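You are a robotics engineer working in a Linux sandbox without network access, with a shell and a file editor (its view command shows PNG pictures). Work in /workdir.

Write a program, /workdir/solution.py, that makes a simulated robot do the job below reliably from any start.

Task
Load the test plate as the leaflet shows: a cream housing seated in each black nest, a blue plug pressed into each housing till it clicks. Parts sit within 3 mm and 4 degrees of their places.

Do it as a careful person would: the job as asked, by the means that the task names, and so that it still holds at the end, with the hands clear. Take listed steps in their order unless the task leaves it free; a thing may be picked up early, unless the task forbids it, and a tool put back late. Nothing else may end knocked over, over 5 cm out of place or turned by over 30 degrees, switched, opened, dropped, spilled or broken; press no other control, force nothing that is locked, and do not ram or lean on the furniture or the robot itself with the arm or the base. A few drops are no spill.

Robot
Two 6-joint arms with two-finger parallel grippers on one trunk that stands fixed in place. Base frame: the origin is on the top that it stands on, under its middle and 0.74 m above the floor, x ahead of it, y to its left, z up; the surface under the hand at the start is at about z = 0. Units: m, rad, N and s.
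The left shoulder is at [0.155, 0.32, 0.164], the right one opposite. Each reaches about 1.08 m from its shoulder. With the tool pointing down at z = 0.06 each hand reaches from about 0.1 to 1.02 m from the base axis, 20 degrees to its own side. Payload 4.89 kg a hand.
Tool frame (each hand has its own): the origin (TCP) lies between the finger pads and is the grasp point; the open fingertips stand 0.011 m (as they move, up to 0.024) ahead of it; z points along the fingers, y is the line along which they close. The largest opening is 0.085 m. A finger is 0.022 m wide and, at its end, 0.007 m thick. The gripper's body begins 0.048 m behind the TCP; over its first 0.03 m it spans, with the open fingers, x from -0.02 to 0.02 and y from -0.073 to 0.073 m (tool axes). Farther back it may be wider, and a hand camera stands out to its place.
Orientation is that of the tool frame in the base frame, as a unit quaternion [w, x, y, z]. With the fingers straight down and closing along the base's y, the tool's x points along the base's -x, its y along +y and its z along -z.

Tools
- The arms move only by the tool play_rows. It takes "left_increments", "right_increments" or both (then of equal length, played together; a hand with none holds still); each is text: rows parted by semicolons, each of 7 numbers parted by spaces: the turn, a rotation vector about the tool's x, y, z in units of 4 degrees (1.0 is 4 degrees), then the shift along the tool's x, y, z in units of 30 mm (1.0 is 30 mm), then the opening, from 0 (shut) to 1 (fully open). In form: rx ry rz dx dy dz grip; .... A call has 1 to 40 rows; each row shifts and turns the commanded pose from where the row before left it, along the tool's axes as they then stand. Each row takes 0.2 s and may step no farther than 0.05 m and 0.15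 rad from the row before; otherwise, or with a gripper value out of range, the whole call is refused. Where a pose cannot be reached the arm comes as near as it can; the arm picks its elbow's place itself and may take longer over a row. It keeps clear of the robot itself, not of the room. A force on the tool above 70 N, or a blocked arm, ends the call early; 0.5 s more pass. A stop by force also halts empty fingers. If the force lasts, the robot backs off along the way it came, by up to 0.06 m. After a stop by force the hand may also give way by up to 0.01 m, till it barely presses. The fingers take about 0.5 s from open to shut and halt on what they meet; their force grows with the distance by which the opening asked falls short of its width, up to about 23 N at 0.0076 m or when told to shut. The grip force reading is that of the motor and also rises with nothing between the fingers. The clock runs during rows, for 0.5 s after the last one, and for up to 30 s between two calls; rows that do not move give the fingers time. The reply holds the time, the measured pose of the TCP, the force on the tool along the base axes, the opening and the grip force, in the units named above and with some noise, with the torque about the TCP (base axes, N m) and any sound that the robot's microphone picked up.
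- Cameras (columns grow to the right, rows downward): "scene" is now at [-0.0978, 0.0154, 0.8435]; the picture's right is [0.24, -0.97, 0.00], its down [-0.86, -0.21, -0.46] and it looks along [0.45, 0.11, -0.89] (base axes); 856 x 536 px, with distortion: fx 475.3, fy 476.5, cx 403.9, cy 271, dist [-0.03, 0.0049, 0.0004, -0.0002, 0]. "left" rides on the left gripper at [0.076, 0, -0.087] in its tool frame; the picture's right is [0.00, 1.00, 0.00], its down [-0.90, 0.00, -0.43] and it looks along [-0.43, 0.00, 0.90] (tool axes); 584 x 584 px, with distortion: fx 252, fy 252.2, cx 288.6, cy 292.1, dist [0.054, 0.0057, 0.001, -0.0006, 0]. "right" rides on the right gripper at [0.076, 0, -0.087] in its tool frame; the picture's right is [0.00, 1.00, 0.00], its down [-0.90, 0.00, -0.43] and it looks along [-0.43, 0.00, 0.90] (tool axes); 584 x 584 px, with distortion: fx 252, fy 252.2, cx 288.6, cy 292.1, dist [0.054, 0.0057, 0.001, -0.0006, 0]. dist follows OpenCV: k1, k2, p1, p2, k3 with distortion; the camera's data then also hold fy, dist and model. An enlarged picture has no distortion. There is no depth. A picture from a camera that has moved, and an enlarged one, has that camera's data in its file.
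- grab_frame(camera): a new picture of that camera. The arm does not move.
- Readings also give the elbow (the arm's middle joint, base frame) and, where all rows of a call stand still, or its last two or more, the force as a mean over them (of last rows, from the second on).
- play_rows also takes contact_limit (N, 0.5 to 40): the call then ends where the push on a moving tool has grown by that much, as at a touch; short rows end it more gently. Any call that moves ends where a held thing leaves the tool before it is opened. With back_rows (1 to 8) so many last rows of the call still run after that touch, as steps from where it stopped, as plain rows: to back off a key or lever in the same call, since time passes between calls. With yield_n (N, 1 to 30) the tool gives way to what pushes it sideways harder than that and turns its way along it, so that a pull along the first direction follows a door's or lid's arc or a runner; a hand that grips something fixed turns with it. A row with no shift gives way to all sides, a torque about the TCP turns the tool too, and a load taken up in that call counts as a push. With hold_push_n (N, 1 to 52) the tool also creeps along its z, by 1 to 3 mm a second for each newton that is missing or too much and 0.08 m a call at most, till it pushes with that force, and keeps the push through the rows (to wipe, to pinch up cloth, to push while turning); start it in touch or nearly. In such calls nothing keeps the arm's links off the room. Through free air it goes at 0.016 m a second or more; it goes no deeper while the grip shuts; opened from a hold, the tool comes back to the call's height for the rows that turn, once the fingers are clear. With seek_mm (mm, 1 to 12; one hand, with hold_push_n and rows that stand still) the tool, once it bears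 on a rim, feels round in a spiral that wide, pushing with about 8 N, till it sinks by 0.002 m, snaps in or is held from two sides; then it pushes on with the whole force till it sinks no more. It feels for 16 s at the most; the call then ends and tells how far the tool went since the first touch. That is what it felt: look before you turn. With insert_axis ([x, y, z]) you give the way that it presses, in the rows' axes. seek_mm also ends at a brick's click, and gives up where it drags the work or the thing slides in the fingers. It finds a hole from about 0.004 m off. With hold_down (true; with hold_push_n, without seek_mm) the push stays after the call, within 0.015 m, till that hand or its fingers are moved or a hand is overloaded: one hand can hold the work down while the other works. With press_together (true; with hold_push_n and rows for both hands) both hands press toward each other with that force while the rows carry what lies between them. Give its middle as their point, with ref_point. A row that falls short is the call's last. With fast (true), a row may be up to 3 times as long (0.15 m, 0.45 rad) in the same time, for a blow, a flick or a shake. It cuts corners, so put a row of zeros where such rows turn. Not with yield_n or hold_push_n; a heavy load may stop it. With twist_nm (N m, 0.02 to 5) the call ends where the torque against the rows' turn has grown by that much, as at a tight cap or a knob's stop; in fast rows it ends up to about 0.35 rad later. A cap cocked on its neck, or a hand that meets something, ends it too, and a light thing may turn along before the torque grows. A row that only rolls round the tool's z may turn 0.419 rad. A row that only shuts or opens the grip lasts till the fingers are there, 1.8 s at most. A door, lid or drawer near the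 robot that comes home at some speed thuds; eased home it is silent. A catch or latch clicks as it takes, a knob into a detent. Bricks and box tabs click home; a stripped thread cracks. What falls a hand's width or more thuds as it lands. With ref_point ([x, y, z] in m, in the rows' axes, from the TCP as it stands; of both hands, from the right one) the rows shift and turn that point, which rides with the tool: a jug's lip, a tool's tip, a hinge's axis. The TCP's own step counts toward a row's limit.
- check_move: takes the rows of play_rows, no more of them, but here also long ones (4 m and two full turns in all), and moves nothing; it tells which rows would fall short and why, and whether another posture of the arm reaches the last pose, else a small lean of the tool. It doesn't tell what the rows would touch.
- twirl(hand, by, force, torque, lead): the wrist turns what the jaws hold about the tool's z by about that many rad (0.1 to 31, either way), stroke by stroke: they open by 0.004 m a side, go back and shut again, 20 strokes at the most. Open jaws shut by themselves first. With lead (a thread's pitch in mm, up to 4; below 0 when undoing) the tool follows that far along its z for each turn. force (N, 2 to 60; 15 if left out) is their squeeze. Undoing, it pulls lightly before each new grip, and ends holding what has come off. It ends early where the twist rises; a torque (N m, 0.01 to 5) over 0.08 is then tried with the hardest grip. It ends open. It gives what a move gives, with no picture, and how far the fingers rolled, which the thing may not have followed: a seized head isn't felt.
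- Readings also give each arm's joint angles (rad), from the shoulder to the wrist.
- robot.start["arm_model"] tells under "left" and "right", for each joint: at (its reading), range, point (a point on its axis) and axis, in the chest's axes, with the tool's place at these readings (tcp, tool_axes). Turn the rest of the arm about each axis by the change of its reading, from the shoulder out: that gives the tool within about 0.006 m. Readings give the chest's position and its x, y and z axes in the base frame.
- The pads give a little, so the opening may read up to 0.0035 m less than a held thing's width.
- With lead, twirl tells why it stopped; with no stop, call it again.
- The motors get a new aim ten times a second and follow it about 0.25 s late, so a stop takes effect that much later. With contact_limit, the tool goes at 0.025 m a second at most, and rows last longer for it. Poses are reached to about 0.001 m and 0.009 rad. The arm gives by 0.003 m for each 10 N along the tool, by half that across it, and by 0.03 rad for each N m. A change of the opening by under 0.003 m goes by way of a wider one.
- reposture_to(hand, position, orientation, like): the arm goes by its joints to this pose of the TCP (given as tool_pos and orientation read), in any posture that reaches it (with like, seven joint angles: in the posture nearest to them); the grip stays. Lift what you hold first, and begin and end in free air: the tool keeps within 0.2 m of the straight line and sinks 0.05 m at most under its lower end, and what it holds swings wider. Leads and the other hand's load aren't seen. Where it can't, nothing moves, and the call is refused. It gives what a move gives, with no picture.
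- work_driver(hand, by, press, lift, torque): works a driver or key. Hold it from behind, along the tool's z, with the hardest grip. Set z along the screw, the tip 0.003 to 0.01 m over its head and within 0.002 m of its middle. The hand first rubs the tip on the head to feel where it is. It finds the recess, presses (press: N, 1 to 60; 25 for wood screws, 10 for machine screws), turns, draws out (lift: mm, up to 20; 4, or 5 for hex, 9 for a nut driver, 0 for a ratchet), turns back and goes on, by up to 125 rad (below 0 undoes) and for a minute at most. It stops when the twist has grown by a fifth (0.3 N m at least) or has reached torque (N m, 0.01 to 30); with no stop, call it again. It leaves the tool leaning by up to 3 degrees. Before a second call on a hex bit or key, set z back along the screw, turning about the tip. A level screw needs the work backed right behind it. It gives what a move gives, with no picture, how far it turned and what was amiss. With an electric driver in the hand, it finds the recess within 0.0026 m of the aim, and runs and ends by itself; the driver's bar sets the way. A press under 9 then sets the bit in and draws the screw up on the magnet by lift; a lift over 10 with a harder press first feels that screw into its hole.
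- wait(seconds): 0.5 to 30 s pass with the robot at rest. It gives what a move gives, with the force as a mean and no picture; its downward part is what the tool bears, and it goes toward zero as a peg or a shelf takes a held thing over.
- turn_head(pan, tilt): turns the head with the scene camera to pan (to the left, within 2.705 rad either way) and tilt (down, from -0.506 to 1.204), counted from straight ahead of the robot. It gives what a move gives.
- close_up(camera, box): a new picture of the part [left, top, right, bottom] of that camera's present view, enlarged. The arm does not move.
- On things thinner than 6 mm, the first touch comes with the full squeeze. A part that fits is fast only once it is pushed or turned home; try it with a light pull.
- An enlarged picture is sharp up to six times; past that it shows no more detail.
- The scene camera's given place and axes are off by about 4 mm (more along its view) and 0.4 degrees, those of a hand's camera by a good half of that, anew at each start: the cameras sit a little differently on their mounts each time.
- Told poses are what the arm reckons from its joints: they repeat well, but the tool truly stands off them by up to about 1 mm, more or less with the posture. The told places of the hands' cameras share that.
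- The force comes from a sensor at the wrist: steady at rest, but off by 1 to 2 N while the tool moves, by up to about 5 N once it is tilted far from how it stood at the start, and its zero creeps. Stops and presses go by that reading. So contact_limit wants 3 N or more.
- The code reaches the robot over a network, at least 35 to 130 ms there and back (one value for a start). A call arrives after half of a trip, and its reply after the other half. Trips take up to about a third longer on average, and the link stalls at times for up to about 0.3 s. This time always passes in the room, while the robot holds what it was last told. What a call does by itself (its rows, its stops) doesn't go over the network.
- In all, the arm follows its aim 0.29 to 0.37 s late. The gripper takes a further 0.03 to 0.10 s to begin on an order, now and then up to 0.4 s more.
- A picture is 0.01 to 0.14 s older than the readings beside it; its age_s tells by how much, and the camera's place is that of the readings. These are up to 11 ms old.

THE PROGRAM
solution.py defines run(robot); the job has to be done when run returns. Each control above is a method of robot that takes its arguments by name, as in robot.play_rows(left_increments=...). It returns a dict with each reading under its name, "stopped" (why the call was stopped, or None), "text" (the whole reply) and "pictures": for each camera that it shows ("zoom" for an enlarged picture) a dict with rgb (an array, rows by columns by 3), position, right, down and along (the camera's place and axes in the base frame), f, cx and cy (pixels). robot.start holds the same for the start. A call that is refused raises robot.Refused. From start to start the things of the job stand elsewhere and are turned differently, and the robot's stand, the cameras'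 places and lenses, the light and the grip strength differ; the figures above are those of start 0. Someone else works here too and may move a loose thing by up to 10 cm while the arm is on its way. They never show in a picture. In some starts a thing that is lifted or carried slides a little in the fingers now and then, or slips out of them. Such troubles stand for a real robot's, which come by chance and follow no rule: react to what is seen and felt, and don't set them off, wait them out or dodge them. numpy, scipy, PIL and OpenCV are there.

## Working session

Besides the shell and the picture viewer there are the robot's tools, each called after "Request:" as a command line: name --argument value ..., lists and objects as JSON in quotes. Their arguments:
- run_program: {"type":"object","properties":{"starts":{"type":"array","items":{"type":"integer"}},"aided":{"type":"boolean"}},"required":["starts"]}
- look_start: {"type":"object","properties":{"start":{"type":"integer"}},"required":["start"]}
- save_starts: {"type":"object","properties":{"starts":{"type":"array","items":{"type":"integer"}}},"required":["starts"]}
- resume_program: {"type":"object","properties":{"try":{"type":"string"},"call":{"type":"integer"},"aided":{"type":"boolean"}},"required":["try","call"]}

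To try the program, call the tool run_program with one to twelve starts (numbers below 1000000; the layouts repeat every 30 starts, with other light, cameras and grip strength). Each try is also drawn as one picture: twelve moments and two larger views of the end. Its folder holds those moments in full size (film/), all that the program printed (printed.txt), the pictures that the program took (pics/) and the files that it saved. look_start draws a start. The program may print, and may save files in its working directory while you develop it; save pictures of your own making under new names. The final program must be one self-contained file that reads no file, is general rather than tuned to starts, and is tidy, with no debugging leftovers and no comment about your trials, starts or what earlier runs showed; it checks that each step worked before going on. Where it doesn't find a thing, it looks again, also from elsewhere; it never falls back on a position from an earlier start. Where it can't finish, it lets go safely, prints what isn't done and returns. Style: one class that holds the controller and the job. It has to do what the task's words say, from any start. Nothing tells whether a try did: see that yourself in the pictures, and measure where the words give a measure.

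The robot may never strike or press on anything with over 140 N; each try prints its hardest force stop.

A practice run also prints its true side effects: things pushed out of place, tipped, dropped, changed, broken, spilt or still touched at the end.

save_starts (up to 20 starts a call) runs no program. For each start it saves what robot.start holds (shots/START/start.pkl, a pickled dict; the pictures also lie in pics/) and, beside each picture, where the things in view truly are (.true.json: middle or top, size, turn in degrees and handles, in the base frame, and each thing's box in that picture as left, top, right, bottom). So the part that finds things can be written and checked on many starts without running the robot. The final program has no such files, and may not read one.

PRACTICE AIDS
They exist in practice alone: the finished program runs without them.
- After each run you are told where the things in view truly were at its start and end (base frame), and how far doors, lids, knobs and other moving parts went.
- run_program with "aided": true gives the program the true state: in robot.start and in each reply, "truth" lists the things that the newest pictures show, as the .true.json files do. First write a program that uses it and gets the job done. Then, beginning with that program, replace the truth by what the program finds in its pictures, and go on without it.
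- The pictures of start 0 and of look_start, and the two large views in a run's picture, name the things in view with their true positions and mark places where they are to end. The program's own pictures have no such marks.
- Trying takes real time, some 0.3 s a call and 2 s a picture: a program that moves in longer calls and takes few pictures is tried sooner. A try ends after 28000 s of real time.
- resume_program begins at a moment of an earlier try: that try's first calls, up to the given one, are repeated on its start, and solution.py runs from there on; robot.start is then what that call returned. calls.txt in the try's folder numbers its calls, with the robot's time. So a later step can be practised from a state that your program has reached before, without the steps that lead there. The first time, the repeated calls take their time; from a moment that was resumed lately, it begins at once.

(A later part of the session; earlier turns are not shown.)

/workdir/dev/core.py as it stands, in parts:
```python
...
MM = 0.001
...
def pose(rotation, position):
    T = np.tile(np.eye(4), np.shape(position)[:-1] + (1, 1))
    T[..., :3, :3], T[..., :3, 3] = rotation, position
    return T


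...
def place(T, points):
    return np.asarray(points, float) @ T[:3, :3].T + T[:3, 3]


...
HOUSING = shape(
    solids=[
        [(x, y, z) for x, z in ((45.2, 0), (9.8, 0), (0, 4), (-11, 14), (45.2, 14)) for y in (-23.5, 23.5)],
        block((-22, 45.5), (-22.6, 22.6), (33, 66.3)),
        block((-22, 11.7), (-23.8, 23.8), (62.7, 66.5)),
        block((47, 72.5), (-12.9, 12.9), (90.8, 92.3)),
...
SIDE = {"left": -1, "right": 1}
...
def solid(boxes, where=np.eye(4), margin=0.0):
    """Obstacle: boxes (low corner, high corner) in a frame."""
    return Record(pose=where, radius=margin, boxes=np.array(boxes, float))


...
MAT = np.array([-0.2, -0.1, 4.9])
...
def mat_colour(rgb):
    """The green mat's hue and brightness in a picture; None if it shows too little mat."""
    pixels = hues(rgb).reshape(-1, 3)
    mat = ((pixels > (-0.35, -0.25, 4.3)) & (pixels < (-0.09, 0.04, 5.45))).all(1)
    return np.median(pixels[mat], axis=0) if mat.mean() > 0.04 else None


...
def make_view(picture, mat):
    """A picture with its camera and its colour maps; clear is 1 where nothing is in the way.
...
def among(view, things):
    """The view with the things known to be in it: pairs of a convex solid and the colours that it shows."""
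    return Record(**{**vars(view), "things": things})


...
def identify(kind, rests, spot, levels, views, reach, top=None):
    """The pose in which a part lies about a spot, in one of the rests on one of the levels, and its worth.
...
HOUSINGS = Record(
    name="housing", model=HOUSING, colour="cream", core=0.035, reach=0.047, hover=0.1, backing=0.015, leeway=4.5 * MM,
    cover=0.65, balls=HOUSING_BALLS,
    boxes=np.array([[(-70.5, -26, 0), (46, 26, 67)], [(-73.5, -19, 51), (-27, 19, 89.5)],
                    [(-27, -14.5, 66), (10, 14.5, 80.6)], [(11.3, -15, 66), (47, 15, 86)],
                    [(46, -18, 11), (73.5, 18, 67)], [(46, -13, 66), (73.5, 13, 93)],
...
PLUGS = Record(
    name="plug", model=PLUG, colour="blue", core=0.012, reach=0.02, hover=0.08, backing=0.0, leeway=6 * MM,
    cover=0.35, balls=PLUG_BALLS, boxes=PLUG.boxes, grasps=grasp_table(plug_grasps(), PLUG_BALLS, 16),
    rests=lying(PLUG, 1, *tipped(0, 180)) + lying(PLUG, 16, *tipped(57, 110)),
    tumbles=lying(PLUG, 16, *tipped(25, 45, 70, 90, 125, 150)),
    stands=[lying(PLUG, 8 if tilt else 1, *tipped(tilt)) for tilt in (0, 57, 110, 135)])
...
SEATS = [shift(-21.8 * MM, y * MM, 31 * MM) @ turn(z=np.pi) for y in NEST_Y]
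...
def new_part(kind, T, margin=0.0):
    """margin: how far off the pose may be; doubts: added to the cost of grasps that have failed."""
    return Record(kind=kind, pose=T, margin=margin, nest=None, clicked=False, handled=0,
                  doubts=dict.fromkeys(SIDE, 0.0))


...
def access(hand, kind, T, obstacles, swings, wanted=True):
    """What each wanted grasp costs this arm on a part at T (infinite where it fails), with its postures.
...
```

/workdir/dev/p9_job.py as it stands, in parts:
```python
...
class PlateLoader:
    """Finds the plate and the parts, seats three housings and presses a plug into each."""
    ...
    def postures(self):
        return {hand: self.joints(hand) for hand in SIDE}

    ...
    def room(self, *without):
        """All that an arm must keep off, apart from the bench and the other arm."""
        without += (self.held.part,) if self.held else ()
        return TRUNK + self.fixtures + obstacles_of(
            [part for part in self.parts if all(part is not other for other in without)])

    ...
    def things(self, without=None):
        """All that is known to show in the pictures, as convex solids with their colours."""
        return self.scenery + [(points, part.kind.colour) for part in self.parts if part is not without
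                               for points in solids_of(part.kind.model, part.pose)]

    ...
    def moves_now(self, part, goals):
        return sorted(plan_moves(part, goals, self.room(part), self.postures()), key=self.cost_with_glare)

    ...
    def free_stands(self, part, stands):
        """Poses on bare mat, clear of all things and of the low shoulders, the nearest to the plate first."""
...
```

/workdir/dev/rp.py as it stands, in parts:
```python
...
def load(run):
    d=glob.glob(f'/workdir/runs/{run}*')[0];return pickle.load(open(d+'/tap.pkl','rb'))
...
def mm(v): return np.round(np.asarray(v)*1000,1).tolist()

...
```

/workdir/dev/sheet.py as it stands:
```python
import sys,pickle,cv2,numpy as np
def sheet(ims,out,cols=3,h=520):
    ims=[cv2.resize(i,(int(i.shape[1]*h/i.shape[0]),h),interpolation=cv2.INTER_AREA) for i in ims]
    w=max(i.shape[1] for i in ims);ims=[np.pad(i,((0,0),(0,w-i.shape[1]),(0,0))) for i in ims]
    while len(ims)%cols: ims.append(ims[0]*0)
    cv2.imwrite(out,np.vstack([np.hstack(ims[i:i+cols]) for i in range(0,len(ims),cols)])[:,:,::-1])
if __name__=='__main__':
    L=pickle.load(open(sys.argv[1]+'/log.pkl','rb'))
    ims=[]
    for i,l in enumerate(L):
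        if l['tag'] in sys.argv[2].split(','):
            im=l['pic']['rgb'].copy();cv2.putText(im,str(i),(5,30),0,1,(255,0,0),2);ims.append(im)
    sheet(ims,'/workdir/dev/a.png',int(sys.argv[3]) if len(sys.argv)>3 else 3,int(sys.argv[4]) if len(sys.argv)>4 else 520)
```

View /workdir/runs/045_start258/film.png

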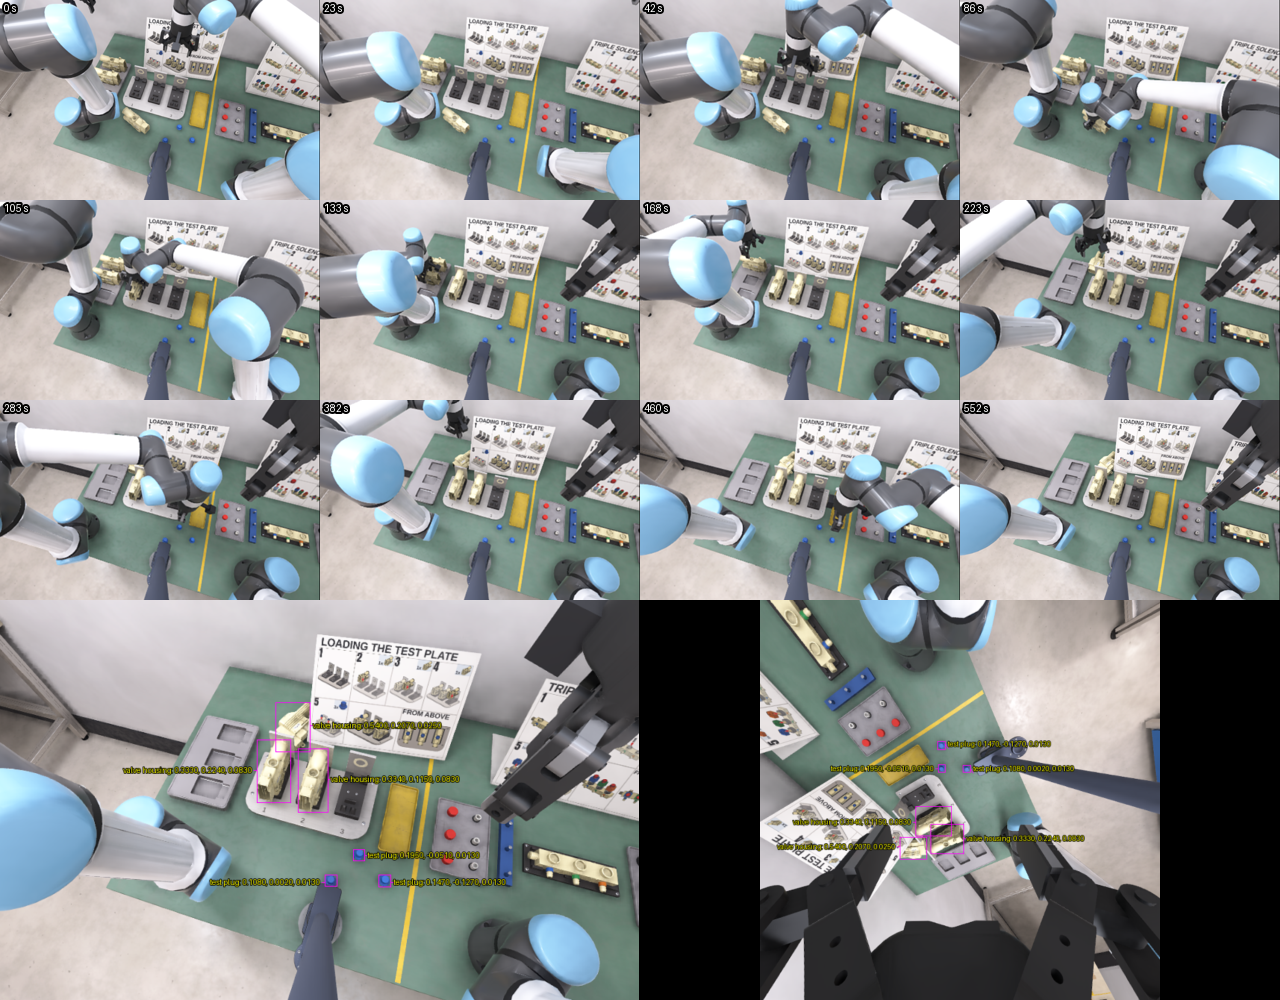

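```bash
cd /workdir/dev; ls ../runs/045_start258/pics | grep png | tr '\n' ' '; sed -n 52,160p ../runs/045_start258/calls.txt | sed 's/ s play_rows/p/; s/ s wait/w/; s/ s grab_frame/G/; s/ s close_up/Z/' | tr '\n' ';'
```

```text
000_left.png 000_right.png 000_scene.png 008_left.png 012_left.png 014_scene.png 019_right.png 023_right.png 027_right.png 034_right.png 043_right.png 052_right.png 059_left.png 068_left.png 076_left.png 080_left.png 093_left.png 096_left.png 100_left.png 103_left.png 107_left.png 111_left.png 112_zoom.png 115_left.png 116_zoom.png 119_left.png 120_zoom.png 131_left.png 142_left.png 153_left.png 159_right.png 163_right.png 164_zoom.png 167_right.png 168_zoom.png 171_right.png 172_zoom.png 177_right.png 180_right.png 181_zoom.png 184_right.png 185_zoom.png 189_right.png 190_zoom.png 52 145.1G;53 150.4p;54 152.4p;55 154.7p;56 156.1p;57 158.4p;58 159.6w;59 159.7G;60 168.2p;61 169.3w;62 169.4G;63 171.8p;64 176.8p;65 178.4p;66 180.6p;67 183.4p;68 184.8p;69 187.2p;70 188.9p;71 190.7p;72 191.8w;73 191.9G;74 194.7p;75 195.8w;76 195.9G;77 223.1p;78 224.2w;79 224.3G;80 227.0p;81 228.1w;82 228.2G;83 234.4p;84 235.5w;85 235.6G;86 248.8p;87 249.8w;88 249.9G;89 250.2Z;90 252.8p;91 253.9w;92 254.0G;93 254.2Z;94 256.2p;95 257.3w;96 257.4G;97 257.7Z;98 283.0p;99 287.3p;100 292.2p;101 295.6p;102 298.0p;103 299.8p;104 301.8p;105 302.9w;106 303.0G;107 330.6p;108 333.2p;109 338.2p;110 342.4p;111 344.8p;112 346.6p;113 349.4p;114 350.5w;115 350.6G;116 382.4p;117 387.5p;118 392.4p;119 395.0p;120 397.4p;121 399.3p;122 402.1p;123 403.2w;124 403.3G;125 434.3p;126 438.9p;127 444.5p;128 445.6w;129 445.7G;130 459.7p;131 460.8w;132 460.9G;133 461.2Z;134 464.0p;135 465.3w;136 465.4G;137 465.6Z;138 467.4p;139 468.5w;140 468.6G;141 468.9Z;142 498.4p;143 506.9p;144 508.0w;145 508.1G;146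 519.1p;147 520.2w;148 520.3G;149 520.5Z;150 522.5p;151 523.6w;152 523.7G;153 523.9Z;154 525.6p;155 526.7w;156 526.8G;157 527.1Z;158 552.4p;
```

```bash
cd /workdir/dev; python - <<'E'
import cv2,numpy as np
d='../runs/045_start258/pics/'
n=['093_left','096_left','100_left','103_left','107_left','131_left','142_left','153_left','159_right']
ims=[cv2.putText(cv2.resize(cv2.imread(d+k+'.png'),(440,440)),k,(5,20),0,0.7,(0,0,255),2) for k in n]
cv2.imwrite('a.png',np.vstack([np.hstack(ims[i:i+3]) for i in (0,3,6)]))
E
sed -n '/^def pinch/,/^# ----/p' p6_kind.py
```

```text
def pinch(point, frame, width, cost, spare=27.0, inset=8.0, aside=0.0):
    """A grasp along the frame's -z, closing along its y, on a point inset from the fingertips (mm)."""
    tool = shift(*np.multiply(point, MM)) @ frame @ DOWN @ shift(aside * MM, 0, inset * MM - fingertip(width * MM))
    return Record(tool=tool, width=width * MM, opening=min((width + spare) * MM, WIDEST), cost=cost)


def fits_round(grasp, model):
    """Whether the gripper has room round the part, both open and shut."""
    def gap(opening):
        balls = gripper_balls(opening)
        return room_gaps(place(grasp.tool, balls[:, :3]), balls[:, 3], [solid(model.boxes)]).min()
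    return gap(grasp.opening) > 2 * MM and gap(grasp.width) > -2.5 * MM


def housing_grasps():
    """Across the flat sides from any way round, and on the slab under the tube for one on its side.

    For narrow places there are grasps from above all along the housing, with the hand only just open.
    """
    sides = [(6, 42), (-8, 42), (20, 42), (6, 52), (-12, 54), (30, 52), (36, 40), (10, 26), (-35, 26), (-50, 26)]
    for pitch, flip in itertools.product(np.arange(24) * 15 * DEGREE, (0, np.pi)):
        frame = turn(y=pitch) @ turn(z=flip)
        across = [pinch((x, 0, z), frame, 51, np.hypot(x - 6, z - 42) / 60) for x, z in sides]
        along = [pinch((x, 0, 23.5), turn(x=QUARTER) @ frame, 18.5, 0.5, 9, 2) for x in range(-36, -61, -4)]
        yield from [grasp for grasp in across if fits_round(grasp, HOUSING)][:3]
        yield from [grasp for grasp in along if fits_round(grasp, HOUSING)][:1]
    for x, flip in itertools.product(np.arange(-58, 67, 4), (0, np.pi)):
        z, width = (33, 51) if x < -20 else (48, 51) if x < 48 else (80, 30 if x < 56 else 26)
        grasp = pinch((x, 0, z), turn(z=flip), width, 0.6 + abs(x - 6) / 60, 12)
        if fits_round(grasp, HOUSING):
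            yield grasp


def plug_grasps():
    """On the knob with the pads above the flange; for one that has toppled on the rim, end to end or aslant."""
    for pitch in np.arange(-5, 6) * 11 * DEGREE:
        aside = 8 * np.sin(pitch)
        inset = (7.5 - (11 - abs(aside)) * abs(np.sin(pitch))) / np.cos(pitch)
        yield pinch((0, 0, 20.5), turn(y=pitch), 18, 0, 27, inset, aside)
    for pitch in np.arange(4, 21) * 15 * DEGREE:
        yield pinch((0, 0, 8.75), turn(y=pitch), 29, 0.5, 20, 4)
    for side in ON_SIDE:
        yield pinch((0, 0, 13), side, 26, 0.6, 20, 5)
    for side, pitch in itertools.product((1, -1), np.arange(12) * 30 * DEGREE):
        yield pinch((0, 0, 12.2), turn(x=side * QUARTER / 2) @ turn(y=pitch), 30, 1.2, 16, 6)


def carried(balls, T):
    return np.c_[place(T, balls[:, :3]), balls[:, 3]]


def grasp_table(grasps, balls, spins):
    """The grasps as tables, repeated for each spin about z that leaves the part the same."""
    grasps = [Record(**{**vars(grasp), "tool": turn(z=spin * 2 * np.pi / spins) @ grasp.tool})
              for spin, grasp in itertools.product(range(spins), grasps)]
    return Record(
        spins=spins, **{name: np.array([vars(grasp)[name] for grasp in grasps]) for name in vars(grasps[0])},
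        open=np.array([gripper_balls(grasp.opening) for grasp in grasps]),
        shut=np.array([gripper_balls(grasp.width) for grasp in grasps]),
        loaded=np.array([np.vstack([gripper_balls(grasp.width), carried(balls, inverse(grasp.tool))])
                         for grasp in grasps]))


def tipped(*degrees):
    return [turn(y=angle * DEGREE) for angle in degrees]


def every_way_up(count):
    """Turns that bring evenly spread sides of a thing to the top."""
    return [turn(y=np.arccos(1 - (2 * k + 1) / count)) @ turn(z=2.4 * k) for k in range(count)]


HOUSING_BALLS = np.array(block((-50, -17, 17, 50), (0,), (25, 52, 80))) @ np.eye(3, 4) * MM + (0, 0, 0, 0.026)
PLUG_BALLS = np.array([(0, 0, 13, 15)]) * MM

# rests: how a part may lie on level ground; tumbles: how else it may lie, leaning on something.
# stands: how it may be put down on the bench, the most useful first.
HOUSINGS = Record(
    name="housing", model=HOUSING, colour="cream", core=0.035, reach=0.047, hover=0.1, backing=0.015, leeway=4.5 * MM,
    cover=0.65, balls=HOUSING_BALLS,
    boxes=np.array([[(-70.5, -26, 0), (46, 26, 67)], [(-73.5, -19, 51), (-27, 19, 89.5)],
                    [(-27, -14.5, 66), (10, 14.5, 80.6)], [(11.3, -15, 66), (47, 15, 86)],
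                    [(46, -18, 11), (73.5, 18, 67)], [(46, -13, 66), (73.5, 13, 93)],
                    [(38, 6, 85), (53, 12, 104.5)]]) * MM,
    grasps=grasp_table(housing_grasps(), HOUSING_BALLS, 1),
    rests=lying(HOUSING, 24, *tipped(0, 90, -90, 180), *ON_SIDE), tumbles=lying(HOUSING, 18, *every_way_up(100)),
    stands=[lying(HOUSING, 8, *turns) for turns in (tipped(0, -10.5), tipped(90), ON_SIDE)])
PLUGS = Record(
    name="plug", model=PLUG, colour="blue", core=0.012, reach=0.02, hover=0.08, backing=0.0, leeway=6 * MM,
    cover=0.35, balls=PLUG_BALLS, boxes=PLUG.boxes, grasps=grasp_table(plug_grasps(), PLUG_BALLS, 16),
    rests=lying(PLUG, 1, *tipped(0, 180)) + lying(PLUG, 16, *tipped(57, 110)),
    tumbles=lying(PLUG, 16, *tipped(25, 45, 70, 90, 125, 150)),
    stands=[lying(PLUG, 8 if tilt else 1, *tipped(tilt)) for tilt in (0, 57, 110, 135)])

# Where a housing sits on the plate, and a plug in its housing.
SEATS = [shift(-21.8 * MM, y * MM, 31 * MM) @ turn(z=np.pi) for y in NEST_Y]
PORT = shift(-4.9 * MM, 0, 72.5 * MM)
```

View /workdir/dev/a.png

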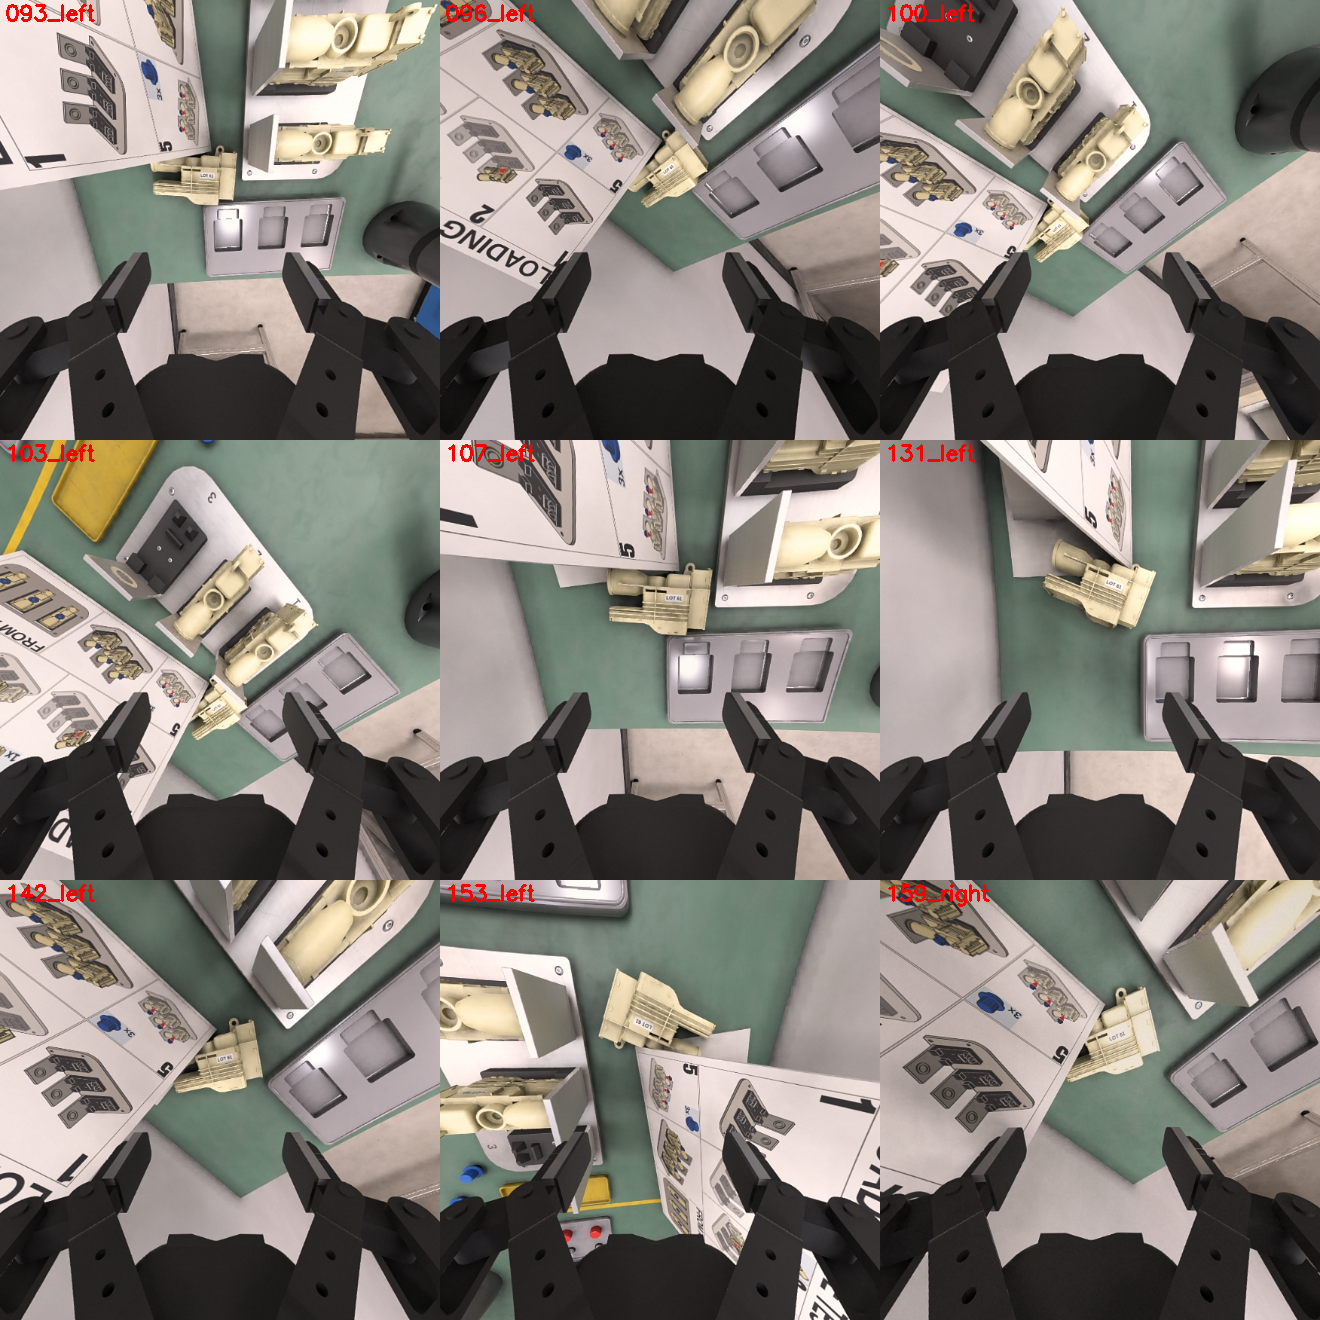

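```bash
cd /workdir/dev; cat > w7.py <<'E'
exec(open('rp.py').read())
import json,time
def pic(n):
    c=json.load(open(f'../runs/045_start258/pics/{n}.json'));rgb=cv2.imread(f'../runs/045_start258/pics/{n}.png')[:,:,::-1].copy()
    m=mat_colour(rgb);return make_view({**c,'rgb':rgb},MAT if m is None else m)
d=pickle.load(open('lay/18.pkl','rb'));true=d.pop('true');j=PlateLoader(Record(start=d['reading']));vars(j).update(d)
print(mm(j.plate[:3,3]),mm(j.fixtures[1].pose[:3,3]),mm(j.fixtures[2].boxes[0,0]))
j.parts=[new_part(HOUSINGS,j.plate@SEATS[n],MM) for n in range(2)]
for n,p in enumerate(j.parts): p.nest=n
j.parts+=[new_part(PLUGS,T,MM) for n,T in true if n=='plug']
P={}
for n,spot in (('107_left',(.5,.25,.025)),('131_left',(.52,.22,.025))):
    v=among(pic(n),j.things());T,w=identify(HOUSINGS,HOUSINGS.rests,np.array(spot),(0,),[v],.06)
    print(n,mm(place(T,HOUSING.middle)),T[:3,:3].round(2).tolist(),round(w,2));P[n]=T
pickle.dump(P,open('p258.pkl','wb'))
base=j.parts;F=list(j.fixtures)
for n,T in P.items():
  for name,half,mar in (('as is',.22,.004),('tight',.21,.001),('none',.0,0)):
    j.fixtures=[F[0],solid([[(-0.004 if mar>.002 else 0,-half,0),(.01 if mar>.002 else .003,half,.308)]],F[1].pose,mar),F[2]]
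    p=new_part(HOUSINGS,T,MM);j.parts=base+[p];post=j.postures();room=j.room(p)
    acc={h:int(np.isfinite(access(h,HOUSINGS,T,room,(-2.9,2.9)).cost).sum()) for h in SIDE}
    mv=j.moves_now(p,j.free_stands(p,np.vstack(HOUSINGS.stands))[::5])
    print(n,name,acc,len(mv),flush=True)
E
timeout 500 python w7.py
```

```text
[354.1, 114.9, -0.0] [509.7, 30.9, -0.1] [724.0, -2000.0, 0.0]
107_left [521.9, 274.9, 27.3] [[-1.0, 0.01, -0.07], [0.07, 0.02, -1.0], [-0.01, -1.0, -0.02]] 0.47
131_left [578.8, 260.0, 29.4] [[-0.93, -0.02, -0.36], [0.36, 0.01, -0.93], [0.03, -1.0, 0.0]] 0.46
107_left as is {'left': 0, 'right': 0} 0
107_left tight {'left': 0, 'right': 0} 0
107_left none {'left': 3, 'right': 4} 4
131_left as is {'left': 0, 'right': 0} 0
131_left tight {'left': 0, 'right': 0} 0
131_left none {'left': 3, 'right': 2} 8
```

```bash
cd /workdir; cmp solution.py dev/final.py && cmp solution.py runs/045_start259/solution.py && cmp solution.py runs/044_start202/solution.py && echo same; grep -c "^class " solution.py; grep -n "open(\|pickle\|truth\|imwrite" solution.py; grep -l "slipped" runs/04[45]_*/printed.txt; grep -l "not done" runs/04[45]_*/printed.txt
```

```text
same
1
runs/044_start203/printed.txt
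runs/044_start204/printed.txt
runs/045_start244/printed.txt
runs/045_start251/printed.txt
runs/045_start256/printed.txt
runs/045_start258/printed.txt
runs/045_start258/printed.txt
```

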